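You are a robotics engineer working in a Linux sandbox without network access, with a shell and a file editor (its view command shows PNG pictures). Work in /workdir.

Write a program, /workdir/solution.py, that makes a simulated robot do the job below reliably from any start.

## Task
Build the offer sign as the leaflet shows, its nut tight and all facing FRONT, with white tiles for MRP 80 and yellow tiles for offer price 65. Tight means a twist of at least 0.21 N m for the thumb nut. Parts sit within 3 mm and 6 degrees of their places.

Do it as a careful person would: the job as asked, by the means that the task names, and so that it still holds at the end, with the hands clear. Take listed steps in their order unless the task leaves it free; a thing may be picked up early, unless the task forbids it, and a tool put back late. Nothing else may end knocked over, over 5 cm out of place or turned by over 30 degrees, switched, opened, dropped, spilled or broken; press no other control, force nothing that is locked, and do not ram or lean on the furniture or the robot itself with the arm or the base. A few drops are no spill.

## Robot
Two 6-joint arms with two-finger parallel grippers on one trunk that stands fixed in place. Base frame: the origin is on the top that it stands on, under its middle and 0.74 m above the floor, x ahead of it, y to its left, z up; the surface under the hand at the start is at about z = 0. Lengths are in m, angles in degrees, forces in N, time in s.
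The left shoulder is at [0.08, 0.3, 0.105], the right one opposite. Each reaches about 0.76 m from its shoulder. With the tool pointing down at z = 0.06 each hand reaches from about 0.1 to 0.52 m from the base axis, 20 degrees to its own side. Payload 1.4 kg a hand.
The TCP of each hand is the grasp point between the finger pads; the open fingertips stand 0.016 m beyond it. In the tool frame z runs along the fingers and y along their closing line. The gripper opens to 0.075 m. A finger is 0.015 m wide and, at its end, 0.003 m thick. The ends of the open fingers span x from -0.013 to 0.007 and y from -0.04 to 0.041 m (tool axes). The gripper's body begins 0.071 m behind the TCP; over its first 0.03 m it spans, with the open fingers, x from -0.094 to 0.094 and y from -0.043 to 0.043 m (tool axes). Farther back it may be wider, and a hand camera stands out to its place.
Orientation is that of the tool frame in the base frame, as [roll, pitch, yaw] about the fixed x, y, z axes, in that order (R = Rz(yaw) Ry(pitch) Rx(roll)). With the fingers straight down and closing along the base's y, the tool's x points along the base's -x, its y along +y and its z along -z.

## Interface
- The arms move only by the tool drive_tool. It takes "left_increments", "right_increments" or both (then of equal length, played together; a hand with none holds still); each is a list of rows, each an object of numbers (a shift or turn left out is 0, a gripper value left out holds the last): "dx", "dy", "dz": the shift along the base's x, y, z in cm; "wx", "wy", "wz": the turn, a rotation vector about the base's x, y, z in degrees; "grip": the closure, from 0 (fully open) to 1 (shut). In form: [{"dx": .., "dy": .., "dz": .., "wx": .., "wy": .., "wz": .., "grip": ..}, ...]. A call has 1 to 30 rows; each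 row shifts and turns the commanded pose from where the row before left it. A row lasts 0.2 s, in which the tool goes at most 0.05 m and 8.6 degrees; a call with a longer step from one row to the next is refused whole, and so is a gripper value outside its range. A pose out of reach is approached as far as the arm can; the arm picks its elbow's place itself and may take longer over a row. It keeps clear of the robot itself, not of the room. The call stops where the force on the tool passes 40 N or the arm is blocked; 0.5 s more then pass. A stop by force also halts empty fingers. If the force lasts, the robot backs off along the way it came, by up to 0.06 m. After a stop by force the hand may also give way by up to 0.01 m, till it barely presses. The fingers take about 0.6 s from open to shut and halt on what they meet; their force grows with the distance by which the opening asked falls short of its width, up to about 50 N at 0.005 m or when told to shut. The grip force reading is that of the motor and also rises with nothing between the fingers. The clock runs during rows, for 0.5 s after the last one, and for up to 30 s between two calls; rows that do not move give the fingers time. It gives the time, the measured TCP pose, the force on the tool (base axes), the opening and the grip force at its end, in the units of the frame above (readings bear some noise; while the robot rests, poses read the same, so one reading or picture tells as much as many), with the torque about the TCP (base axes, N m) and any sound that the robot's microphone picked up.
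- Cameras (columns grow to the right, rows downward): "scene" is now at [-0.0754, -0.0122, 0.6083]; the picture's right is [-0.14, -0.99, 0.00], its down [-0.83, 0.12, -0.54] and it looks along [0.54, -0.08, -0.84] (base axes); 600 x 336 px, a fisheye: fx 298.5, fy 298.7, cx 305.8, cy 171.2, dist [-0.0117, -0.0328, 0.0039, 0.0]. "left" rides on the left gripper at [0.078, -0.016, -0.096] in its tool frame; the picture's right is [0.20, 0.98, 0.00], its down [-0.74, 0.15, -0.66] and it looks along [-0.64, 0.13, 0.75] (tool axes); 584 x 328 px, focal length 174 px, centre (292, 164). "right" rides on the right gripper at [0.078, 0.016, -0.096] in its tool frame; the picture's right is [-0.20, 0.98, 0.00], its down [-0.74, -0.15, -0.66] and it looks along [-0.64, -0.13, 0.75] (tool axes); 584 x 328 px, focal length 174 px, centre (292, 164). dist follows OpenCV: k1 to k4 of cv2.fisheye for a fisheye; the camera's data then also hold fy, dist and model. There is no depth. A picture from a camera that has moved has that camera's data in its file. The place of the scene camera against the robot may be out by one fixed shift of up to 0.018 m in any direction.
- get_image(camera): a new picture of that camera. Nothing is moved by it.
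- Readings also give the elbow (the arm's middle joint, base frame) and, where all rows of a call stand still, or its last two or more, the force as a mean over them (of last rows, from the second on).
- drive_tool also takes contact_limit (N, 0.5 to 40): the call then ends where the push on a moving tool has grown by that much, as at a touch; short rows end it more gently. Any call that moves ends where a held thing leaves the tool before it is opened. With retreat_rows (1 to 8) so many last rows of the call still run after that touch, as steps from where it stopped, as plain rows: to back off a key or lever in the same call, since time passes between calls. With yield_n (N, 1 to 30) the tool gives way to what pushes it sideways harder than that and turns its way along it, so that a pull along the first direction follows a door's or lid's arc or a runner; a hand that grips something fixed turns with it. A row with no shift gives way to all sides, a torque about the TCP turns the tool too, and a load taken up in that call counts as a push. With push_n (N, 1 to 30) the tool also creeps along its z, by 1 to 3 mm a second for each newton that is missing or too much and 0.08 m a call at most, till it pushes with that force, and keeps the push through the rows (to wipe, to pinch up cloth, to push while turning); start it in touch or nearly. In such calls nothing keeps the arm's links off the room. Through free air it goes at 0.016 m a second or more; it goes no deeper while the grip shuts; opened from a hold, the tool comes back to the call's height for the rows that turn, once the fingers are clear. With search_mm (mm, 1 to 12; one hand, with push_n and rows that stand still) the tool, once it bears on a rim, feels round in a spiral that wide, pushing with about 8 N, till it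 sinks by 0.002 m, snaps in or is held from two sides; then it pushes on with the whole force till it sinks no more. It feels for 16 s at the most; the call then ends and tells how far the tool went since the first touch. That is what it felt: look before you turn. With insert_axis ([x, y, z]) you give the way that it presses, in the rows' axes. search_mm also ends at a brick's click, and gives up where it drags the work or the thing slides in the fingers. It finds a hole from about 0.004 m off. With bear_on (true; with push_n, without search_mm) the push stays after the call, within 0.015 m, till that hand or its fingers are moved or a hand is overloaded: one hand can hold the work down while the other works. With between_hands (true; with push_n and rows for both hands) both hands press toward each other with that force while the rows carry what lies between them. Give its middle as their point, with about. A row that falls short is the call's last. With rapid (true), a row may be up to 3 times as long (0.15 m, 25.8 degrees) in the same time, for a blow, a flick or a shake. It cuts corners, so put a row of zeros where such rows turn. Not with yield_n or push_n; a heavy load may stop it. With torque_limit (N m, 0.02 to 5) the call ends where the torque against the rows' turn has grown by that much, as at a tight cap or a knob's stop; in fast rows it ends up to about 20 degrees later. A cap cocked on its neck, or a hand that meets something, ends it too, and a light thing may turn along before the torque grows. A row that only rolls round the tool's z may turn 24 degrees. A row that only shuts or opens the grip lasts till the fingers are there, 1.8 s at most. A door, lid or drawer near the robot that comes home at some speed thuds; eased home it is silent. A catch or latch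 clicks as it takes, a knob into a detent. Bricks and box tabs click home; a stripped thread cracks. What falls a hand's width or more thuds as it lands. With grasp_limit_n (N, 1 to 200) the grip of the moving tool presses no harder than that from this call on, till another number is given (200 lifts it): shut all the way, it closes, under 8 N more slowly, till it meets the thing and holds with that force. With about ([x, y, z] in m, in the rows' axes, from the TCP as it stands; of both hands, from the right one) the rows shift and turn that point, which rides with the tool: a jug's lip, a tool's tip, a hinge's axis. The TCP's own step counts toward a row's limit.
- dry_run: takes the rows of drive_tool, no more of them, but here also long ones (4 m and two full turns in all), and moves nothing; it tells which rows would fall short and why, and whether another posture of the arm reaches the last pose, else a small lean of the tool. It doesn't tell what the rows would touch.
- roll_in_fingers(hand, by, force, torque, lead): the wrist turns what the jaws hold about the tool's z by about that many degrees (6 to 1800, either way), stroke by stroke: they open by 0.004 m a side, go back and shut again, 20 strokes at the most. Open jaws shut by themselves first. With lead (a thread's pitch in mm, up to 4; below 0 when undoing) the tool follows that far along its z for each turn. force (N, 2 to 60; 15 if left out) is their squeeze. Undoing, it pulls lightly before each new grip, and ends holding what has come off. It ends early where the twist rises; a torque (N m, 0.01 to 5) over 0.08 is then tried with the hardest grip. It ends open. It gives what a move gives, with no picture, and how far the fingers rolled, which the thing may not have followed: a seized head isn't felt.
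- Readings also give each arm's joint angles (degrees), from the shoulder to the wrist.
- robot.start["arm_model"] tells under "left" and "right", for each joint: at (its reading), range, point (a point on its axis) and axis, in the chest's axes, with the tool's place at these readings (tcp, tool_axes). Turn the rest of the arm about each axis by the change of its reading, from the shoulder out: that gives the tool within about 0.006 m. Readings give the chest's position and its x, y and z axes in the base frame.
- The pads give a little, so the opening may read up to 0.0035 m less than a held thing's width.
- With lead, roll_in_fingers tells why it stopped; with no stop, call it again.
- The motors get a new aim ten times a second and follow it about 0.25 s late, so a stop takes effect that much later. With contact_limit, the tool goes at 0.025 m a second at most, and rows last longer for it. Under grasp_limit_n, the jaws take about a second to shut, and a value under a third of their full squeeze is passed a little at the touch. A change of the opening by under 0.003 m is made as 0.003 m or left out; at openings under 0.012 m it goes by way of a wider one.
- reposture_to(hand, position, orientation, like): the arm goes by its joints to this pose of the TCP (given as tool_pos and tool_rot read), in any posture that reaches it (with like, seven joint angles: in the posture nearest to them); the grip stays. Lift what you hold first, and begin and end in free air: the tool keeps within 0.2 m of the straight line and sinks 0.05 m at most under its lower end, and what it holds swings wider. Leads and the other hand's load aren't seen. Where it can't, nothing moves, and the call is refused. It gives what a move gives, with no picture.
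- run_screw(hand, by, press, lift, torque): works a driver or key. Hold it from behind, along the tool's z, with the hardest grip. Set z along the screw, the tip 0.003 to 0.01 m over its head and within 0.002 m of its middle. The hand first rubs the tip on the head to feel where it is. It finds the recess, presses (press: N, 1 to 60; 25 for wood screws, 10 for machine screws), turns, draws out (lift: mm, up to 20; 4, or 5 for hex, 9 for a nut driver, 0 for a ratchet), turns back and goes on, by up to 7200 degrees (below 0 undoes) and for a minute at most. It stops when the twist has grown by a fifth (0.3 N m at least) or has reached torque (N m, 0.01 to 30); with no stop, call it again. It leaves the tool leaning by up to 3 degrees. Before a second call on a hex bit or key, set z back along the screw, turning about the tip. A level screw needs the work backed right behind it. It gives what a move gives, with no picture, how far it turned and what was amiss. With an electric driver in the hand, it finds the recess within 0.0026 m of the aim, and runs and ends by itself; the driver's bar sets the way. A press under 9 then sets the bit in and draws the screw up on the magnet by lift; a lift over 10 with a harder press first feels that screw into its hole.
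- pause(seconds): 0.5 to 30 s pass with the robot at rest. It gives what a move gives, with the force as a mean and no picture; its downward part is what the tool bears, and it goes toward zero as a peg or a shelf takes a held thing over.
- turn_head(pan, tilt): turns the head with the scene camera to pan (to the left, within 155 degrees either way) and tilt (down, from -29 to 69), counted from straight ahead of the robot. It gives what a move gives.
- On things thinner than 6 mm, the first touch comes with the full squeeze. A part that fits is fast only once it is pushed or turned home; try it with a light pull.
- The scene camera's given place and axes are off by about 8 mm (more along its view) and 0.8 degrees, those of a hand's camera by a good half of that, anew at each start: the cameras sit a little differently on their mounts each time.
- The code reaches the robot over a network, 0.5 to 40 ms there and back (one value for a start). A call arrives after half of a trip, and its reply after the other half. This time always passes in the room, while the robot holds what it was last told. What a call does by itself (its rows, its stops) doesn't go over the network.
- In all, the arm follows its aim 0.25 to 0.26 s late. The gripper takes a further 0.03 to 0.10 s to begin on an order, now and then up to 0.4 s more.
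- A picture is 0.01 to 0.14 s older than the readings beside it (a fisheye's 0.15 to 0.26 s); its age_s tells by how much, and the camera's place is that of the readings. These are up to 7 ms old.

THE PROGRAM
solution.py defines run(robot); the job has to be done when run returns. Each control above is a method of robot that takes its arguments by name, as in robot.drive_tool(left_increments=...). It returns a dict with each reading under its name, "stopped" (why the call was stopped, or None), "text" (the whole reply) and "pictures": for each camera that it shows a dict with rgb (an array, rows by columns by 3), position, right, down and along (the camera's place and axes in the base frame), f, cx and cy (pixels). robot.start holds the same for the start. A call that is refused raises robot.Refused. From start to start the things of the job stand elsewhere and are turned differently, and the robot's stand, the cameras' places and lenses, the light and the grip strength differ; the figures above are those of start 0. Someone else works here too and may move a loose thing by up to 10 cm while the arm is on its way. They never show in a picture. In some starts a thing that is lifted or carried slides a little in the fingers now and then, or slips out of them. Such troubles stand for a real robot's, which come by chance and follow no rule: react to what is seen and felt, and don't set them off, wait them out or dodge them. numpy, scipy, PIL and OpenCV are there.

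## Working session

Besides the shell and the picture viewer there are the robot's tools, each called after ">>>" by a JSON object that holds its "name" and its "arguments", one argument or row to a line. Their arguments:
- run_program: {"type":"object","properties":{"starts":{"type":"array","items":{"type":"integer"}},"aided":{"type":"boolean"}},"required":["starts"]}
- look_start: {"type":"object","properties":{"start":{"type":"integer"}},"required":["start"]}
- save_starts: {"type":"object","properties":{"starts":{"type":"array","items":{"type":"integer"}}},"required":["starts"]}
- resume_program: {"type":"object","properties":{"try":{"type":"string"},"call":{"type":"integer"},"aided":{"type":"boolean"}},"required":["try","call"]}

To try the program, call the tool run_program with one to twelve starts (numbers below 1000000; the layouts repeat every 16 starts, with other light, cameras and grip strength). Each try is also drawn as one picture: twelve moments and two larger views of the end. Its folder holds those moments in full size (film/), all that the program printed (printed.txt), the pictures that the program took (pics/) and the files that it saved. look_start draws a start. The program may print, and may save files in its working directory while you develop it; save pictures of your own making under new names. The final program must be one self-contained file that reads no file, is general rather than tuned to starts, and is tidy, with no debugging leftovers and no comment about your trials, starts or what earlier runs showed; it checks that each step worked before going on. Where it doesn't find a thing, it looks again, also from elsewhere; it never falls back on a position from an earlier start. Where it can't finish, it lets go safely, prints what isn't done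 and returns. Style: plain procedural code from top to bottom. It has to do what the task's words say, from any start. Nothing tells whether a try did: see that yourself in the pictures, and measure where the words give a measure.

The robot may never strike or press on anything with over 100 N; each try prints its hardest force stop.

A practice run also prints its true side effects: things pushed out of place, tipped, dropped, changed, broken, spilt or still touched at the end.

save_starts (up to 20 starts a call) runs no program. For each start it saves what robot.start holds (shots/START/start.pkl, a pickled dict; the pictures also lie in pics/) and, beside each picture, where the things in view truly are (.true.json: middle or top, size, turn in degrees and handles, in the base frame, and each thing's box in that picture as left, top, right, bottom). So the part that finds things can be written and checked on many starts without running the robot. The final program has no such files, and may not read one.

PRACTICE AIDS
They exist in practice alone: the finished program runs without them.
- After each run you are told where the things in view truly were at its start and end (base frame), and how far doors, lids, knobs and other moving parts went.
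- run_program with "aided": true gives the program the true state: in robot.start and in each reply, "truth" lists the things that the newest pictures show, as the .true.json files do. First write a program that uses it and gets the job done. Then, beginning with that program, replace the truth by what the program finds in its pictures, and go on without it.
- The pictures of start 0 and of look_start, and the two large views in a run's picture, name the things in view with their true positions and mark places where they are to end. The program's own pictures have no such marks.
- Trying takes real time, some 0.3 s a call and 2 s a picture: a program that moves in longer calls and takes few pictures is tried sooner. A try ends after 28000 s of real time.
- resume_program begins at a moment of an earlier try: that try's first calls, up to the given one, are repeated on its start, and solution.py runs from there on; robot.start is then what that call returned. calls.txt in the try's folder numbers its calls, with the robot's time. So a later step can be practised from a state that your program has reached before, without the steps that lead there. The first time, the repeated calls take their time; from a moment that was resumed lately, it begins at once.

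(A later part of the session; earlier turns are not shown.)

View /workdir/v/a.png

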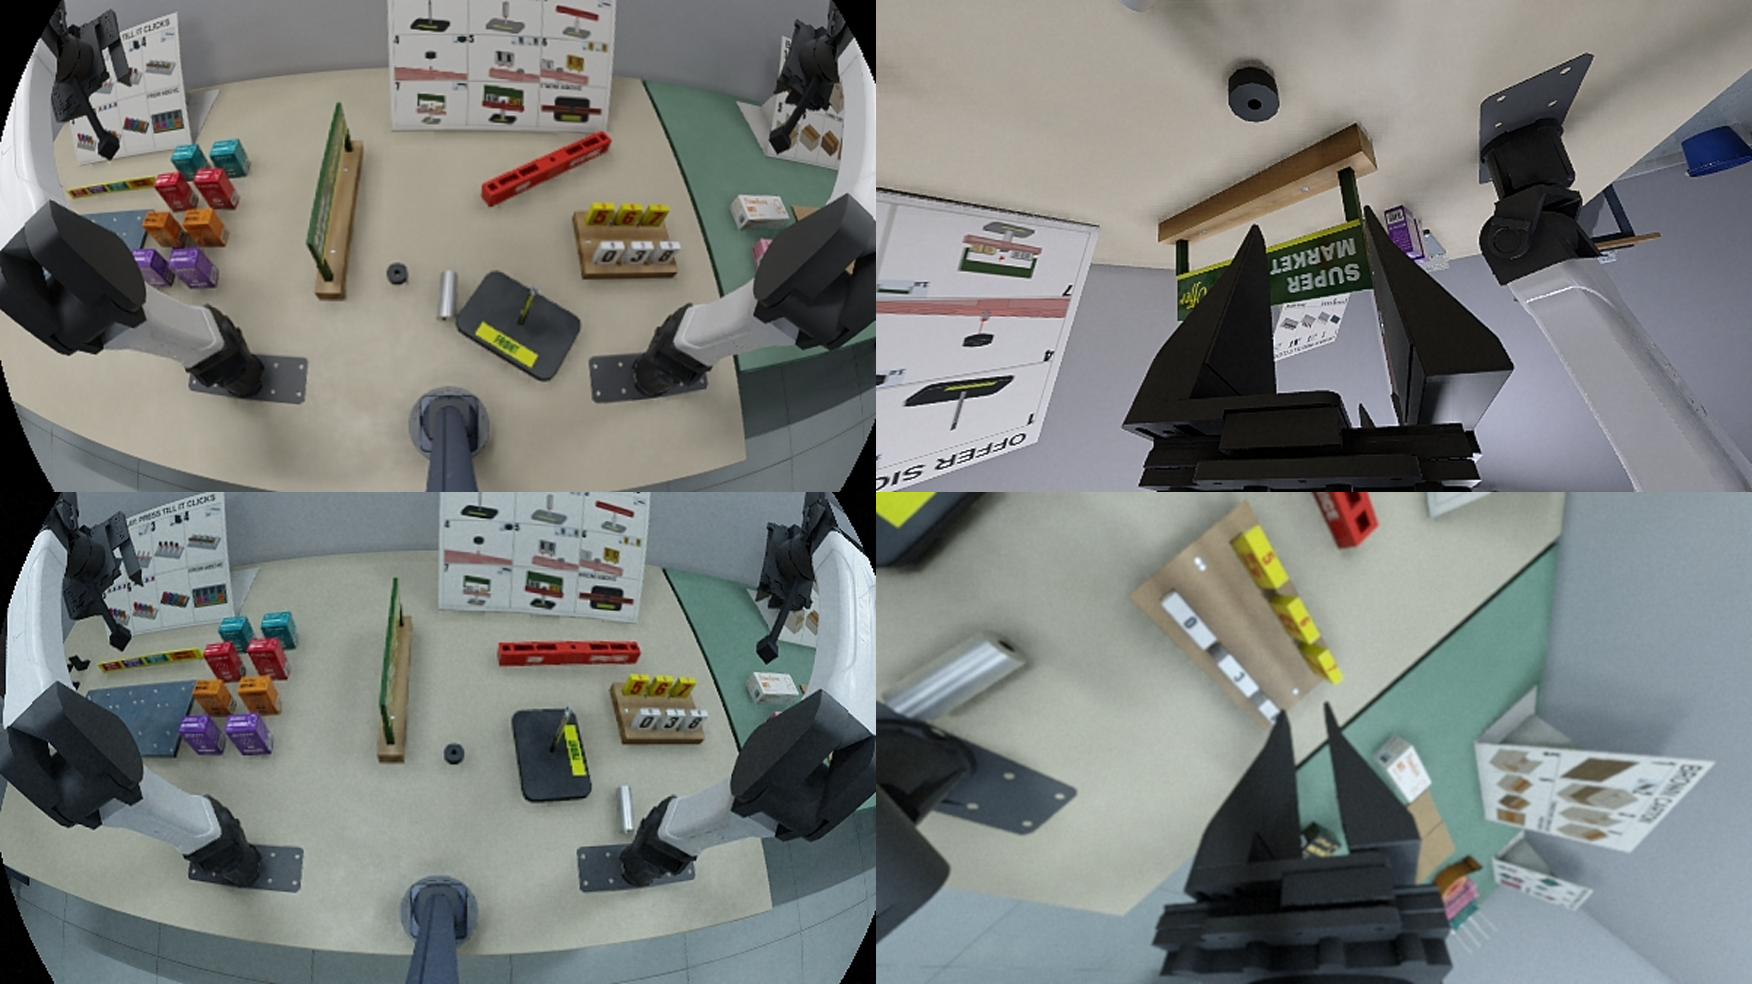

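```bash
cd /workdir; wc -l src/*.py; cat src/c_parts.py src/h_find.py
```

```text
    87 src/a_math.py
   101 src/b_arm.py
   155 src/c_parts.py
    39 src/d_hand.py
   129 src/e_pic.py
   170 src/f_filter.py
   190 src/g_fit.py
   146 src/h_find.py
   141 src/i_move.py
   201 src/j_plan.py
   172 src/k_seek.py
   221 src/l_hold.py
   309 src/m_site.py
   379 src/n_build.py
  2440 total
from b_arm import *
# ---------------------------------------------------------------- parts
# Each part stands on z = 0 of its own frame and faces -y. A row of edges holds a point, its
# tangent, the normals of the faces to its left and right, and their materials.

RED, YELLOW, GREEN, WOOD, DARK, PALE, GREY, METAL, HOLE = range(9)
FOOT_TOP, ROD_TOP = 0.016, 0.136
COLUMN_HEIGHT, RAIL_HEIGHT, NUT_HEIGHT, TILE_HEIGHT, HEADER_HEIGHT = 0.07, 0.034, 0.016, 0.062, 0.13
SLOT_X, LEG_X = (-0.094, -0.052, 0.052, 0.094), 0.126
RACK_TOP, STAND_TOP, SLOT_FLOOR = 0.022, 0.028, 0.018
RAIL_SEAT = FOOT_TOP + COLUMN_HEIGHT
NUT_SEAT = RAIL_SEAT + RAIL_HEIGHT
THREAD_START = 0.127  # where the nut comes to rest on the rod before it is turned
TILES = [f"tile {k}" for k in range(6)]
# What stands in each holder: name, kind and place.
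RIDERS = {"stand": [("header", "header", (0, 0, 0.006))],
          "rack": [(name, ("white", "yellow")[k // 3], (0.05 * (k % 3 - 1), 0.07 * (k // 3 - 0.5), 0.006))
                   for k, name in enumerate(TILES)]}


def line(start, end, left, right, materials, count):
    start, end = np.array(start, float), np.array(end, float)
    tangent = (end - start) / np.linalg.norm(end - start)
    return [np.r_[start + (end - start) * t, tangent, left, right, materials]
            for t in np.linspace(0, 1, count + 2)[1:-1]]


def rectangle(x, y, width, depth):
    return np.array([[-1, -1], [1, -1], [1, 1], [-1, 1]]) * [width / 2, depth / 2] + [x, y]


def outline(corners, z, normal, materials, counts, printed=False):
    edges = []
    for k, (a, b) in enumerate(zip(corners, np.roll(corners, -1, 0))):
        side = normal if printed else np.cross(np.r_[b - a, 0] / np.linalg.norm(b - a), normal)
        edges += line(np.r_[a, z], np.r_[b, z], normal, side, materials, counts[k % 2])
    return edges


def block(x, width, depth, low, high, material, counts, top=True, bottom=True):
    corners, both = rectangle(x, 0, width, depth), (material, material)
    edges = outline(corners, high, Z, both, counts) if top else []
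    edges += outline(corners[::-1], low, -Z, both, counts) if bottom else []
    for corner, left, right in zip(corners, (-X, -Y, X, Y), (-Y, X, Y, -X)):
        edges += line(np.r_[corner, low], np.r_[corner, high], left, right, both, counts[2])
    return edges


def ring(centre, radius, normal, outward, materials, count, start=0.0, sweep=2 * np.pi):
    spokes = [np.array([np.cos(a), np.sin(a), 0]) for a in start + (np.arange(count) + 0.5) / count * sweep]
    return [np.r_[centre + radius * u, np.cross(normal, outward * u), normal, outward * u, materials] for u in spokes]


def solid(corners):
    """Convex body round the corners: inside, planes[:, :3] @ p + planes[:, 3] is negative for each plane."""
    return SimpleNamespace(corners=np.array(corners), planes=np.unique(ConvexHull(corners).equations.round(6), axis=0))


def prism(corners, low, high):
    return solid([[x, y, z] for x, y in corners for z in (low, high)])


def box(x, width, depth, low, high):
    return prism(rectangle(x, 0, width, depth), low, high)


def cylinder(radius, low, high):
    return prism(apply(turn(2, np.arange(16) * np.pi / 8), radius * X)[:, :2], low, high)


def model(edges, solids=(), rods=(), creases=True):
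    """Rods are upright cylinders on the part's axis: radius, bottom, top, material, samples."""
    solids = list(solids) + [cylinder(*rod[:3]) for rod in rods]
    return SimpleNamespace(edges=np.array(edges), solids=solids, rods=rods, creases=creases)


def foot_model():
    x, y, radius, dark = 0.0614, 0.0364, 0.0182, (DARK, DARK)
    edges = outline(rectangle(0, -0.038, 0.09, 0.02), FOOT_TOP, Z, (YELLOW, DARK), (14, 6), printed=True)
    for normal, z in ((Z, 0.0155), (-Z, 0.0026)):
        for k, corner in enumerate(((x, y), (-x, y), (-x, -y), (x, -y))):
            edges += ring(np.r_[corner, z], radius, normal, 1, dark, 4, k * np.pi / 2, np.pi / 2)
        for out, half, far, count in ((X, y, x, 10), (-X, y, x, 10), (Y, x, y, 16), (-Y, x, y, 16)):
            along, middle = np.cross(normal, out) * half, out * (far + radius) + z * Z
            edges += line(middle - along, middle + along, normal, out, dark, count)
    plate = prism(np.vstack([rectangle(0, 0, 0.134, 0.109), rectangle(0, 0, 0.159, 0.084)]), 0.003, 0.0155)
    return model(edges, [plate], [(0.004, FOOT_TOP, ROD_TOP, METAL, 16)], creases=False)


def rail_model():
    edges = block(0, 0.276, 0.028, 0, RAIL_HEIGHT, RED, (40, 5, 5))
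    for x in SLOT_X:
        edges += outline(rectangle(x, 0, 0.0376, 0.0136)[::-1], RAIL_HEIGHT, Z, (RED, HOLE), (6, 3))
    for x in (-LEG_X, LEG_X):
        edges += outline(rectangle(x, 0, 0.0136, 0.0136)[::-1], RAIL_HEIGHT, Z, (RED, HOLE), (3, 3))
    edges += ring(RAIL_HEIGHT * Z, 0.0047, Z, -1, (RED, HOLE), 10)
    return model(edges, [box(0, 0.276, 0.028, 0, RAIL_HEIGHT)])


def header_model():
    low, stripe = 0.0708, 0.0765
    edges = block(0, 0.264, 0.008, stripe, HEADER_HEIGHT, GREEN, (40, 2, 9), bottom=False)
    for side in (-1, 1):
        face, along = side * 0.004 * Y, side * X
        edges += line(face - 0.13 * along + stripe * Z, face + 0.13 * along + stripe * Z,
                      side * Y, side * Y, (YELLOW, GREEN), 30)
        edges += line(face + 0.118 * along + low * Z, face - 0.118 * along + low * Z,
                      side * Y, -Z, (YELLOW, GREEN), 30)
        edges += block(side * LEG_X, 0.012, 0.012, 0.0008, low, GREEN, (3, 3, 14), top=False)
    legs = [box(side * LEG_X, 0.012, 0.012, 0, low) for side in (-1, 1)]
    return model(edges, [box(0, 0.264, 0.008, low, HEADER_HEIGHT)] + legs)


def column_model():
    top = COLUMN_HEIGHT * Z
    edges = ring(top, 0.013, Z, 1, (GREY, METAL), 24) + ring(top, 0.0045, Z, -1, (GREY, HOLE), 14)
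    edges += ring(0 * Z, 0.013, -Z, 1, (METAL, METAL), 20)
    return model(edges, rods=[(0.013, 0, COLUMN_HEIGHT, METAL, 14)])


def nut_model():
    top = NUT_HEIGHT * Z
    edges = ring(top, 0.0157, Z, 1, (DARK, DARK), 24) + ring(top, 0.0041, Z, -1, (DARK, HOLE), 10)
    edges += ring(0.004 * Z, 0.0157, -Z, 1, (DARK, DARK), 24)
    return model(edges, rods=[(0.0157, 0.004, NUT_HEIGHT, DARK, 3)])


def block_model(width, depth, height, material, counts, chamfer=0.0):
    return model(block(0, width, depth, chamfer, height, material, counts), [box(0, width, depth, 0, height)])


MODELS = {
    "foot": foot_model(), "rail": rail_model(), "header": header_model(),
    "column": column_model(), "nut": nut_model(),
    "white": block_model(0.036, 0.012, TILE_HEIGHT, PALE, (12, 8, 16), 0.003),
    "yellow": block_model(0.036, 0.012, TILE_HEIGHT, YELLOW, (12, 8, 16), 0.003),
    "rack": block_model(0.165, 0.115, RACK_TOP, WOOD, (20, 14, 4)),
    "stand": block_model(0.3, 0.04, STAND_TOP, WOOD, (30, 6, 4)),
}



def filled_rack():
    tiles = [(MODELS[kind], place) for _, kind, place in RIDERS["rack"]]
    return model(np.vstack([MODELS["rack"].edges] + [tile.edges + np.r_[place, np.zeros(11)] for tile, place in tiles]),
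                 MODELS["rack"].solids + [solid(tile.solids[0].corners + place) for tile, place in tiles])


def filled_stand():
    """The header may lean either way, so it only counts for what it may hide."""
    legs = [box(side * LEG_X, 0.016, 0.02, STAND_TOP, 0.08) for side in (-1, 1)]
    return model(MODELS["stand"].edges, MODELS["stand"].solids + legs + [box(0, 0.27, 0.024, 0.072, 0.14)])


AS_FOUND = {**MODELS, "rack": filled_rack(), "stand": filled_stand()}
from g_fit import *
# ---------------------------------------------------------------- finding things on the table

CELL = 0.003
GRID = np.stack(np.meshgrid(np.arange(-0.06, 0.69, CELL), np.arange(-0.63, 0.63, CELL), indexing="ij"), -1)
TOPS = {"foot": FOOT_TOP, "rail": 0.026, "rack": RACK_TOP, "stand": STAND_TOP, "nut": 0.012, "column": COLUMN_HEIGHT}
LOOSE, ROUND = ("foot", "rail", "nut", "column"), ("nut", "column")
ON_TABLE = spread_of(6, 6, 0.1, 0.05, 0.05, 3)
IN_HOLDER = {"rack": spread_of(0.4, 0.4, 0.2, 1, 0.3, 0.7), "stand": spread_of(0.7, 0.7, 0.2, 2.5, 0.1, 0.3)}
LEAST_LIKENESS = {"nut": 0.72}


def pattern(name, x, y):
    """Where each material speaks for the part, or against it, in a view from above."""
    def within(width, depth, at_x=0.0, at_y=0.0):
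        return 1.0 * ((np.abs(x - at_x) < width / 2) & (np.abs(y - at_y) < depth / 2))

    def between(inner, outer):
        return 1.0 * ((np.hypot(x, y) >= inner) & (np.hypot(x, y) < outer))

    if name == "foot":
        label = within(0.09, 0.02, 0, -0.038)
        return {DARK: 2 * within(0.158, 0.108) - within(0.19, 0.14) - label, YELLOW: 3 * label}
    if name == "rail":
        return {RED: 1.5 * within(0.276, 0.03) - 0.5 * within(0.31, 0.05)}
    if name == "rack":
        return {WOOD: 1.6 * within(0.165, 0.115) - 0.6 * within(0.19, 0.14)}
    if name == "stand":
        return {WOOD: 1.5 * within(0.3, 0.04) - 0.5 * within(0.33, 0.06)}
    if name == "nut":
        return {DARK: between(0, 0.015) - 0.5 * between(0.02, 0.028)}
    return {PALE: between(0.006, 0.012) - 0.3 * between(0.016, 0.023), DARK: 6 * between(0, 0.0035) - between(0.007, 0.012)}


def top_view(pic, eye, bodies, height):
    """The material maps on a level plane, and where that plane shows."""
    points = apply(inverse(eye), np.concatenate([GRID, np.full(GRID.shape[:2] + (1,), height)], -1))
    pixels = project(pic, points)
    coarse = points[::2, ::2]
    shows = unhidden(pic, bodies, None, eye, coarse.reshape(-1, 3)).reshape(coarse.shape[:2])
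    maps = np.concatenate([sample(pic.maps[..., :4], pixels), sample(pic.maps[..., 4:], pixels)], -1)
    return maps, np.kron(shows, np.ones((2, 2), bool))[:GRID.shape[0], :GRID.shape[1]]


def candidates(pic, eye, bodies, name, allowed):
    """The poses on the table at which the picture looks most like the part."""
    maps, shows = top_view(pic, eye, bodies, TOPS[name])
    half = 10 if name in ROUND else 56
    spots = np.stack(np.meshgrid(*[np.arange(-half, half + 1) * CELL] * 2, [0], indexing="ij"), -1)[:, :, 0]
    yaws = [0] if name in ROUND else np.arange(0, 360 if name == "foot" else 180, 5) * DEG
    scores = np.zeros((len(yaws),) + GRID.shape[:2], np.float32)
    for score, yaw in zip(scores, yaws):
        local = apply(turn(2, -yaw), spots)
        for material, weights in pattern(name, local[..., 0], local[..., 1]).items():
            score += cv2.filter2D(maps[..., material] * shows, -1, weights, borderType=cv2.BORDER_CONSTANT)
    best, poses = scores.max(0) * allowed, []
    while len(poses) < (8 if name in ROUND else 3) and best.max() > 3:
        at = np.unravel_index(best.argmax(), best.shape)
        poses.append(shift(*GRID[at], 0) @ turn(2, yaws[scores[:, at[0], at[1]].argmax()]))
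        best[np.linalg.norm(GRID - GRID[at], axis=-1) < 0.025] = 0
    return poses


def depth_in(solids, points):
    """How deep each point lies inside the solids; negative outside, by no more than its distance."""
    return np.max([-(points @ body.planes[:, :3].T + body.planes[:, 3]).max(-1) for body in solids], 0)


def find(s, pic, name, near=None):
    """The best fit of a part that stands on the table, anywhere or near a pose; None if the picture shows none."""
    eye, part = pose_of(s, pic.camera), AS_FOUND[name]
    bodies = [body for body in all_bodies(s) if body[0] not in riders_of(s, name) + [name]]
    allowed = (np.abs(GRID - [0.33, 0]) < [0.29, 0.5]).all(-1)
    if near is not None:
        allowed &= np.linalg.norm(GRID - near[:2, 3], axis=-1) < 0.16
    for pose in s.lookalikes if pic.camera == "scene camera" else ():
        allowed &= np.linalg.norm(GRID - pose[:2, 3], axis=-1) > 0.025
    spread, best, best_score = ON_TABLE * np.r_[np.ones(5), name not in ROUND], None, LEAST_LIKENESS.get(name, 0.5)
    rise = eye[2, :3] @ slope_of(s, pic.camera)[:3]
    height_spread = np.sqrt(rise @ s.cov @ rise)
    for pose in candidates(pic, eye, bodies, name, allowed):
        middle = pose[:3, 3] + 0.008 * Z
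        if any(depth_in(solids, apply(inverse(place), middle)) > -0.008 for _, place, solids in bodies):
            continue
        for flip in (0, np.pi) if name == "rack" else (0,):
            view = inverse(eye) @ pose @ turn(2, flip)
            along_sight = np.r_[inverse(view)[:3, 3] / eye[2, 3] * height_spread, 0, 0, 0]
            fit = fit_part(pic, bodies, name, part, eye, view, np.diag(spread ** 2) + np.outer(along_sight, along_sight))
            if fits_well(fit) and likeness(s, pic, name, fit) > best_score:
                best, best_score = fit, likeness(s, pic, name, fit)
    return best


def enter_found(s, pic, name, fit):
    pose = on_table(pose_of(s, pic.camera) @ fit.view)
    enter(s, name, "table", pose, spread_of(60, 60, 0.1, 0.05, 0.05, 20 * (name not in ROUND)))
    rough = np.linalg.inv(np.eye(6) + np.diag(spread_of(2, 2, 4, 2, 2, 1) ** 2) @ fit.weight)
    observe(s, name, pic.camera, fit.measured, fit.weight @ rough)
    if name == "rail":
        s.rail_checked = False
    if name == "stand" and pose[1, 1] < 0:
        turn_round(s, name)
    for rider, kind, place in RIDERS.get(name, ()):
        enter(s, rider, name, shift(*place), IN_HOLDER[name], kind)


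def tints(colours):
    """Brightness, blueness and greenness of colours given relative to the table top's, and which are unlike it."""
    light = colours.mean(-1) + 1e-3
    blue, green = (colours[..., 2] - colours[..., 0]) / light, np.abs(colours[..., 1] / light - 1)
    return light, blue, green, (np.abs(blue) > 0.16) | (green > 0.07) | (light < 0.4)


def likeness(s, pic, name, fit):
    """How well a fit shows that the part is there. Small parts must have bare table round them, the column a dark bore."""
    worth = fit.share * (name == "column" or min(1, fit.found.sum() / 25))
    spokes, eye = apply(turn(2, np.arange(24) * 15 * DEG), X), pose_of(s, pic.camera)
    if name in ROUND:
        ring = apply(fit.view, np.vstack([0.023 * spokes, 0.031 * spokes]))
        bodies = [body for body in all_bodies(s) if body[0] != name] + [(name, eye @ fit.view, MODELS[name].solids)]
        unlike = tints(sample(pic.rgb, project(pic, ring[None]))[0] / pic.table)[-1][unhidden(pic, bodies, None, eye, ring)]
        worth *= ramp(unlike.sum() / (len(unlike) + 3), 0.65, 0.25)
    if name == "column":
        pixels = project(pic, apply(fit.view, np.vstack([np.zeros(3), 0.009 * spokes]) + COLUMN_HEIGHT * Z))
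        light = sample(pic.rgb, pixels[None])[0].sum(1) / pic.table.sum()
        worth *= ramp(np.sort(light[1:])[2] - light[0], 0.1, 0.3)
    return worth


def map_clutter(s, pic):
    """Distance field of all that stands about and is no part of the job: pale cards lean back, the rest is cartons."""
    eye = pose_of(s, pic.camera)
    light, blue, green, tinted = tints(cv2.GaussianBlur(pic.rgb, (0, 0), 1) / pic.table)
    cards = (blue > 0.06) & (blue < 0.3) & (green < 0.04) & (light > 0.65)
    cards = ndimage.grey_closing(ndimage.binary_opening(cards, np.ones((4, 4))).astype(np.float32), 25)
    points = apply(inverse(eye), np.concatenate([GRID[::2, ::2], 0 * GRID[::2, ::2, :1]], -1))
    pixels = project(pic, points)
    tall = [body for body in all_bodies(s) if body[0] not in LOOSE or parent_of(s, body[0]) != "table"]
    shows, renewed = (ndimage.grey_erosion(unhidden(pic, bodies, None, eye, points.reshape(-1, 3)).reshape(points.shape[:2]), 5)
                      for bodies in (all_bodies(s), tall))
    taken = sample(np.maximum(ndimage.grey_closing(tinted.astype(np.float32), 3), cards), pixels) > 0.5
    taken = ndimage.grey_opening(taken & shows, 3)
    leaning = np.minimum(2.8 * 2 * CELL * (ndimage.distance_transform_edt(taken) + 0.5), 0.28)
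    heights = taken * np.where(ndimage.binary_dilation(sample(cards, pixels) > 0.5, iterations=2), leaning, 0.09)
    s.heights, s.seen = np.where(renewed, heights, s.heights), s.seen | renewed
    s.clutter = 2 * CELL * (ndimage.distance_transform_edt(s.heights[..., None] <= np.arange(60) * 2 * CELL) - 0.5)
```

```bash
cd /workdir; cat src/k_seek.py src/l_hold.py
```

```text
from j_plan import *
# ---------------------------------------------------------------- keeping track of the table

OVERVIEWS = np.array([[-50, -10, 97, 83, 0, 0], [-20, -8, 93, 82, 15, 35]]) * DEG  # postures of the left arm


def differs(a, b, distance, angle):
    return np.linalg.norm((a - b)[:3, 3]) > distance or abs(wrap(yaw_of(a) - yaw_of(b))) > angle


def catch_up(s, pic, name):
    """Seeks a loose part near its last place, and enters it anew if it has been moved; tells whether it has."""
    fit = find(s, pic, name, pose_of(s, name))
    if fit is None or likeness(s, pic, name, fit) < 0.6:
        return False
    move = inverse(pose_of(s, name)) @ pose_of(s, pic.camera) @ fit.view
    turned = {"foot": np.abs(yaw_of(move)), "rail": np.abs(wrap(2 * yaw_of(move))) / 2}.get(name, 0)
    if np.linalg.norm(move[:2, 3]) < 0.007 and turned < 3 * DEG:
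        return False
    enter_found(s, pic, name, fit)
    note("moved", name, move)
    return True


def in_doubt(name, fit):
    return fit is not None and (fit.share < (0.5 if name in ROUND else 0.7) or name == "rail" and fit.lengthwise < 0.4)


def look(s, camera):
    """Takes a picture into the estimate; gives it, with the fits of the parts and the names of those that have moved."""
    pic = prepare(s, camera, s.robot.get_image(camera=camera)["pictures"][camera])
    if camera in HANDS and s.arms[camera].width > 0.03 and not held_by(s, camera):
        fit_fingers(s, pic, camera)
    pic.fits = fit_together(s, pic, camera) if camera in HANDS else fit_picture(s, pic, ("rack", "stand") + LOOSE)
    pic.doubtful = [name for name in LOOSE if parent_of(s, name) == "table" and in_doubt(name, pic.fits[name])]
    pic.moved = [name for name in pic.doubtful if camera == "scene" and catch_up(s, pic, name)]
    pic.fits.update(fit_picture(s, pic, pic.moved))
    note(s, pic)
    return pic


def find_missing(s, pic):
    for name in ("rack", "stand") + LOOSE:
        fit = None if name in s.things else find(s, pic, name, s.last_seen.get(name))
        if fit is not None:
            enter_found(s, pic, name, fit)
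            note("found", name, round(likeness(s, pic, name, fit), 2), s)


def check_table(s):
    """Looks over the whole table with both arms out of the way."""
    park(s, *HANDS)
    pic = look(s, "scene")
    find_missing(s, pic)
    map_clutter(s, pic)


def inspect(s, spots, weigh, keep_clear=()):
    """Looks at the spots with the hand that sees them best; gives the picture."""
    park(s, *HANDS)
    hand = go_to_view(s, HANDS, spots, weigh, keep_clear)
    if hand is None:
        raise Setback("no hand gets a view")
    return look(s, hand)


def locate(s, *names):
    """Makes sure that the parts' places are known; what the head doesn't see, the hands search for."""
    check_table(s)
    patches = [np.array([x, y, 0]) for x in (0.13, 0.3, 0.45) for y in (0, -0.18, 0.18, -0.38, 0.38)]
    unknown = [("unknown", np.eye(4), [box(0.3, 1, 1.4, 0, 0.11)])]
    for name in names:
        near = s.last_seen.get(name, shift(0.2, 0, 0))[:3, 3]
        for patch in sorted(patches, key=lambda patch: np.linalg.norm(patch - near)):
            if name not in s.things:
                find_missing(s, inspect(s, patch + np.c_[rectangle(0, 0, 0.14, 0.14), np.zeros(4)], from_above, unknown))
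        if name not in s.things:
            raise Setback(f"the {name} is nowhere to be seen")


def from_above(sight):
    return -sight[:, 2]


def from_aside(sight):
    return np.hypot(sight[:, 0], sight[:, 1])


def rouse(s):
    """Lifts the arms out of the head's view and finds the parts from there."""
    for hand in HANDS:
        follow_freely(s, hand, [np.array([0, 5, 70, 65, 0, 0]) * DEG, PARKED[hand]])
    s.robot.turn_head(pan=0, tilt=60)
    picture = s.robot.get_image(camera="scene")["pictures"]["scene"]
    enter(s, "scene camera", "table", given_eye(picture), spread_of(10, 10, 14, 0.8, 0.8, 0.8))
    pic = prepare(s, "scene", picture)
    find_missing(s, pic)
    fit_picture(s, pic, ("rack", "stand") + LOOSE)
    map_clutter(s, pic)


def survey(s):
    """Gets to know each arm's errors from a few looks of its own, and makes sure of all parts."""
    shown = set()
    for hand in HANDS:
        park(s, OTHER[hand])
        for posture in OVERVIEWS:
            if try_travel(s, hand, posture * np.array([SIDE[hand], 1, 1, 1, SIDE[hand], SIDE[hand]])):
                pic = look(s, hand)
                shown |= {name for name in pic.fits if fits_well(pic.fits[name])}
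                find_missing(s, pic)
                map_clutter(s, look(s, "scene"))
    locate(s, "rack", "stand", *LOOSE)
    for name in ROUND:
        if name not in shown and not fits_well(inspect(s, skin_of(s, name), from_above).fits[name]):
            s.lookalikes.append(s.things.pop(name).pose)
            raise Setback(f"what was taken for the {name} is something else")


# ---------------------------------------------------------------- reading the print

# The tiles' digits as 12 rows of 8 dots, a byte a row.
GLYPHS = {digit: np.unpackbits(np.frombuffer(bytes.fromhex(dots), np.uint8)) for digit, dots in (
    ("0", "3c7e666666666666667e7e3c"), ("3", "3c7e66660e1c0e06667e7e3c"), ("5", "7e7e60607e7e0606667e7e3c"),
    ("6", "3c7e6660607e7e66667e7e3c"), ("7", "7e7e0e0e0c1c183838383870"), ("8", "3c7e66667e3c7e66667e7e3c"))}


def face_points(x, y, z):
    return np.stack(np.meshgrid(x, y, z), -1).transpose(2, 0, 1, 3).reshape(-1, 3)


def colours_at(s, pic, name, points):
    """Colours of points on a part, and which of them show."""
    points = apply(relative(s, name, pic.camera)[0], points)
    return sample(pic.rgb, project(pic, points[None]))[0], unhidden(pic, all_bodies(s), name, pose_of(s, pic.camera), points)


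def read_tiles(s, wanted):
    """Reads the digits in the rack; gives the names of the tiles with the wanted colours and digits."""
    dots, tiles = face_points((np.arange(8) - 3.5) * 0.00275, -0.006, 0.0565 - np.arange(12) * 0.003), {}
    for _ in range(3):
        unread, inward = [name for name in TILES if name not in tiles.values()], pose_of(s, "rack")[:3, 1]
        spots = np.vstack([apply(pose_of(s, name), dots[[0, 7, -8, -1]]) for name in unread or TILES])
        pic = inspect(s, spots, lambda sight: np.maximum(sight @ inward, 0))
        for name in unread:
            colours, shows = colours_at(s, pic, name, dots)
            if shows.mean() > 0.75:
                match, digit = max((-np.corrcoef(colours[shows, 1], glyph[shows])[0, 1], digit) for digit, glyph in GLYPHS.items())
                note("read", name, digit, match)
                if match > 0.7:
                    tiles[s.things[name].kind, digit] = name
        if all(tile in tiles for tile in wanted):
            return [tiles[tile] for tile in wanted]
    raise Setback("the digits can't be read")


def check_rail_front(s):
    """Looks at a long side of the rail: only its front bears white lettering."""
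    across = pose_of(s, "rail")[:3, 1]
    spots = apply(pose_of(s, "rail"), face_points(np.linspace(-0.11, 0.11, 6), (-0.014, 0.014), 0.017))
    pic = inspect(s, spots, lambda sight: np.abs(sight @ across))
    side, pale = np.sign(inverse(relative(s, "rail", pic.camera)[0])[1, 3]), []
    for x in (np.r_[-0.086:-0.06:0.002, 0.036:0.11:0.002], np.r_[-0.125:-0.095:0.004, -0.05:0.025:0.004]):
        colours, shows = colours_at(s, pic, "rail", face_points(-side * x, side * 0.014, np.r_[0.011:0.024:0.002]))
        pale.append((colours[shows, 1] > 0.55 * colours[shows, 0]).mean() if shows.mean() > 0.3 else np.nan)
    lettering, plain = pale
    note("rail front", side, lettering, plain)
    if not (fits_well(pic.fits["rail"]) and plain < 0.08 and (lettering < 0.05 or lettering > 0.2)):
        raise Setback("the rail's lettering can't be made out")
    if (lettering > 0.2) != (side < 0):
        turn_round(s, "rail")
    s.rail_checked = True
from k_seek import *
# ---------------------------------------------------------------- taking hold of parts
# A hold is the tool's pose in the part's frame. The pads lie on upright faces, and the tool may lean along them.
# Holds in one row of a table differ only by a spin that leaves a round part as it is.

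RIMS = {"table": 0.0, "foot": ROD_TOP, "rail": RAIL_HEIGHT, "rack": RACK_TOP, "stand": STAND_TOP}


def hold_table(kind, width, opening, spots, most_lean, turns, spins=1):
    """The holds of a kind of part, but for those in which the hand would touch the part or what it stands on."""
    solids, finger = MODELS[kind].solids, FINGER_SKIN + [0, opening / 2, 0]
    top, holds, dislikes, hovers = max(body.corners[:, 2].max() for body in solids), [], [], []
    for x, z in spots:
        for lean in np.arange(-most_lean, most_lean + 1, 7) * DEG:
            hold = shift(x, 0, z) @ turn(1, lean) @ DOWN
            points = apply(hold, np.vstack([finger, HAND_SKINS["left"]]))
            if depth_in(solids, points).max() < -0.006 and points[:, 2].min() > 0.001:
                for yaw in np.arange(turns) / turns * 2 * np.pi:
                    holds.append(turn(2, yaw + np.arange(spins) / spins * 2 * np.pi) @ hold)
                    dislikes.append(0.5 * abs(lean) + 3 * abs(x))
                    hovers.append(max(top + 0.028 - z, 0.04) + 0.02)
    return SimpleNamespace(width=width, opening=opening, holds=np.array(holds), dislike=np.array(dislikes),
                           hover=np.array(hovers))


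HOLDS = {
    "foot": hold_table("foot", 0.008, 0.04, [(0, 0.082)], 28, 24),
    "column": hold_table("column", 0.026, 0.052, [(0, 0.045), (0, 0.058)], 35, 1, 16),
    "rail": hold_table("rail", 0.028, 0.052, [(0, 0.0225)], 35, 2),
    "nut": hold_table("nut", 0.031, 0.055, [(0, 0.0195)], 21, 1, 16),
    "white": hold_table("white", 0.012, 0.034, [(0, 0.044), (0, 0.053)], 42, 2),
    "header": hold_table("header", 0.008, 0.04, [(x, z) for x in (0, -0.05) for z in (0.095, 0.108, 0.12)], 42, 2),
}
HOLDS["yellow"] = HOLDS["white"]
END_HOLDS = {"rail": hold_table("rail", 0.028, 0.052, [(x, 0.0225) for x in (-0.1, -0.05, 0.05, 0.1)], 35, 2)}
DRAG_HOLDS = {"foot": HOLDS["foot"], "rail": hold_table("rail", 0.028, 0.052, [(-0.06, 0.0225), (0.06, 0.0225)], 35, 2)}


def station(s, parent, place):
    """A place for a part on a parent: its pose, and how far it has to go straight up from there to be free."""
    return SimpleNamespace(pose=pose_of(s, parent) @ place, draw=max(RIMS[parent] - place[2, 3], 0) + 0.004)


def station_of(s, name):
    return station(s, s.things[name].parent, s.things[name].pose)


def joint_margin(q):
    """1 is plenty of room in all joints, 0 none."""
    return np.minimum(joint_room(q) / (6 * DEG) + 0.1, 1)


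def clear_margin(s, hand, name, end, kind, at, bodies):
    """The hand's clearance as it comes down open, shuts and lifts; 1 is plenty, 0 none."""
    tools, hovers = end.pose @ kind.holds[at], kind.hover[at[0]]
    heights = np.array([0 * hovers, 0.3 * hovers, 0.6 * hovers, hovers])
    q = within_reach(s, hand, raised(tools, heights))
    coming = arm_room(s, hand, q, kind.opening, bodies + [(name, end.pose, s.things[name].model.solids)], leeway=0.008)
    q = within_reach(s, hand, raised(tools, np.array([[0], [0.5], [1]]) * (end.draw + 0.012)))
    leaving = arm_room(s, hand, q, kind.width, bodies, leeway=0.008)
    return (np.minimum(coming.min(0) - 0.002, leaving.min(0)) - 0.001) / 0.007


def best_carry(s, name, start, goal, least=0.0, kind=None):
    """The hand and the holds at both ends that leave most margin; None if none leaves `least`."""
    kind, ends, best = kind or HOLDS[s.things[name].kind], (start, goal), None
    bodies = obstacles(s, HANDS, [name] + riders_of(s, name))
    for hand in HANDS:
        q = np.array([[motor_angles(s, hand, raised(end.pose @ kind.holds, height)) for height in (0, end.draw)] for end in ends])
        margins, unchecked = joint_margin(q).min(1), np.ones(q[:, 0].shape[:-1], bool)
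        dislike = kind.dislike[:, None] + np.nan_to_num(np.abs(q[:, 0, ..., 4:]) @ [0.15, 0.06])
        dislike += sum(np.linalg.norm((end.pose - BASE[hand])[:2, 3]) for end in ends)
        while True:
            worth = np.where(margins > least, margins - dislike, -np.inf)
            rows = np.argsort(-worth.max(-1).min(0))[:5]
            spins = np.argsort(-worth[:, rows], axis=-1)[..., :3]
            row, (first, last), top = rows[0], spins[:, 0, 0], worth[:, rows[0]].max(-1).min()
            if top <= (best.worth if best else -np.inf):
                break
            if not unchecked[[0, 1], row, [first, last]].any():
                best = SimpleNamespace(worth=top, margin=margins[[0, 1], row, [first, last]].min(), hand=hand,
                                       kind=kind, hold=kind.holds[row, first], last_hold=kind.holds[row, last],
                                       hover=kind.hover[row])
                break
            for k, end in enumerate(ends):
                at = np.repeat(rows, spins.shape[-1]), spins[k].ravel()
                room = clear_margin(s, hand, name, end, kind, at, bodies)
                margins[k][at], unchecked[k][at] = np.minimum(margins[k][at], room), False
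    return best


def look_before_grasp(s, hand, name, first):
    """Makes sure that the part is still there. One in a holder can only lean, so from close by it need not show."""
    loose = parent_of(s, name) == "table"
    for lean in (1, 4):
        loosen(s, name, spread_of(0, 0, 0, lean * (first and name not in LOOSE), 0, 0))
        pic = look(s, hand)
        if pic.doubtful and look(s, "scene").moved:
            raise Setback("something has been moved")
        fit = pic.fits[name]
        if fit is None or fits_well(fit) or not loose and (fit.share > 0.25 or not first):
            return
    if loose and not riders_of(s, name):
        forget(s, name)
    raise Setback(f"the {name} doesn't show where it was")


def approach(s, name, hand, hold, hover, opening):
    """Brings the open fingers round a part."""
    def tool(height):
        return raised(pose_of(s, name) @ hold, height)

    park(s, OTHER[hand])
    set_opening(s, hand, opening)
    travel(s, hand, within_reach(s, hand, tool(hover)))
    for k, height in enumerate((0.014, 0.002)):
        look_before_grasp(s, hand, name, k == 0)
        line_to(s, hand, tool(height), pace=0.6, rest=2)
    if settle(s, hand, tool(0), np.eye(4), spread_of(1.2, 0.9, 1, 1.5, 2, 1.5)) > 3:
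        raise Setback(f"the fingers don't get round the {name}")


def grasp(s, name, hand, force=200):
    kind = HOLDS[s.things[name].kind]
    set_opening(s, hand, 0, grasp_limit_n=force)
    if abs(s.arms[hand].width + 0.001 - kind.width) > 0.003:
        note("missed", hand, s)
        set_opening(s, hand, kind.opening)
        loosen(s, name, spread_of(4, 4, 1, 2, 2, 5))
        raise Setback(f"the fingers didn't close on the {name}")


def allow_for_slide(s, name, distance, angle):
    """A held part may have slid along the pads by so many millimetres and degrees."""
    loosen(s, name, spread_of(distance, 0.1, distance, 0.04, angle, 0.04), inverse(s.things[name].pose))


def pick(s, name, carry):
    """Takes a part and lifts it free. The pads centre it between them and lay its faces along them."""
    hand, start = carry.hand, station_of(s, name)
    s.origin = s.things[name].parent, s.things[name].pose
    note("PICK", name, hand, carry.margin, carry.hold @ DOWN)
    approach(s, name, hand, carry.hold, carry.hover, carry.kind.opening)
    grasp(s, name, hand)
    offset = to_twist(inverse(pose_of(s, hand)) @ pose_of(s, name) @ carry.hold) * [1, 0, 1, 0, 1, 0]
    enter(s, name, hand, from_twist(offset) @ inverse(carry.last_hold), np.zeros(6), s.things[name].kind)
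    loosen(s, name, spread_of(1.5, 0.3, 1.5, 0.4, 1.5, 0.4), carry.last_hold)
    line_to(s, hand, raised(pose_of(s, hand), start.draw + 0.02), pace=0.4, rest=2)
    note("lifted", hand, s)


def move_part(s, name, pose, **options):
    """Takes a held part along a straight line to the pose."""
    thing = s.things[name]
    line_to(s, thing.parent, pose @ inverse(thing.pose), thing.pose[:3, 3], **options)


def carry_to(s, name, pose):
    thing = s.things[name]
    travel(s, thing.parent, within_reach(s, thing.parent, pose @ inverse(thing.pose), thing.pose[:3, 3]), pace=0.7)


def let_go(s, name, parent, place, spread):
    """Lets the part come to rest between the barely opened fingers, enters it at its place and draws the hand up."""
    thing = s.things[name]
    hand, top = thing.parent, max(body.corners[:, 2].max() for body in thing.model.solids)
    relax(s, hand)
    set_opening(s, hand, HOLDS[thing.kind].width + 0.005)
    set_opening(s, hand, HOLDS[thing.kind].opening)
    enter(s, name, parent, place, spread, thing.kind)
    tool = pose_of(s, hand)
    line_to(s, hand, raised(tool, max(pose_of(s, name)[2, 3] + top + 0.035 - tool[2, 3], 0.04)), pace=0.6, rest=2)


def set_down(s, name, spot):
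    """Stands a held part on the table."""
    hand = parent_of(s, name)
    carry_to(s, name, raised(spot, 0.025))
    allow_for_slide(s, name, 2, 3)
    look(s, hand)
    move_part(s, name, raised(spot, -0.003), pace=0.25, rest=3)
    let_go(s, name, "table", on_table(pose_of(s, name)), spread_of(3, 3, 0.1, 0.05, 0.05, 2 * (name not in ROUND)))
    look(s, hand)
    note("set down", name, s)


def free_spots(s, name, keep_clear=()):
    """Poses on the table, in random order, where the head has seen room all round the part."""
    x, y, yaw = s.random.uniform([0.1, -0.42, -np.pi], [0.52, 0.42, np.pi], (1500, 3)).T
    poses = shift(x, y, 0) @ turn(2, yaw)
    points = apply(poses, PART_SKINS[s.things[name].kind][::2])
    room = clearance(s, obstacles(s, HANDS, [name]) + list(keep_clear), points, table=False).min(-1)
    cells = ((points[..., :2] - GRID[0, 0]) / (2 * CELL)).T
    room = np.minimum(room, 2 * CELL * ndimage.map_coordinates(ndimage.distance_transform_edt(s.seen), cells).min(0) + 0.02)
    return poses[room > min(0.035, 0.7 * room.max())]


def needs_detour(s, name, goal):
    """Whether a part would get to its goal much more easily from another spot on the table."""
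    direct = best_carry(s, name, station_of(s, name), goal)
    least = direct.margin + 0.35 if direct else 0
    return least < 0.85 and best_carry(s, name, goal, goal, least) is not None


def set_aside(s, name, later, goal, keep_clear=()):
    """Moves a part to a free spot from which it can be carried to its goal, as things will stand `later`."""
    start, spots, best = station_of(s, name), free_spots(s, name, keep_clear), None
    kind = None if best_carry(s, name, start, start, 0.3) else END_HOLDS.get(name)
    way = sum(np.linalg.norm((spots - end.pose)[:, :2, 3], axis=1) for end in (start, goal))
    for spot in spots[np.argsort(way)][:80]:
        between, least = station(s, "table", spot), best[0] if best else 0.1
        second = best_carry(later, name, between, goal, least)
        first = second and best_carry(s, name, start, between, least, kind)
        if first:
            best = min(first.margin, second.margin), first, spot
            if best[0] > 0.8:
                break
    if best is None:
        raise Setback(f"there is no spot to set the {name} aside")
    pick(s, name, best[1])
    set_down(s, name, best[2])
```

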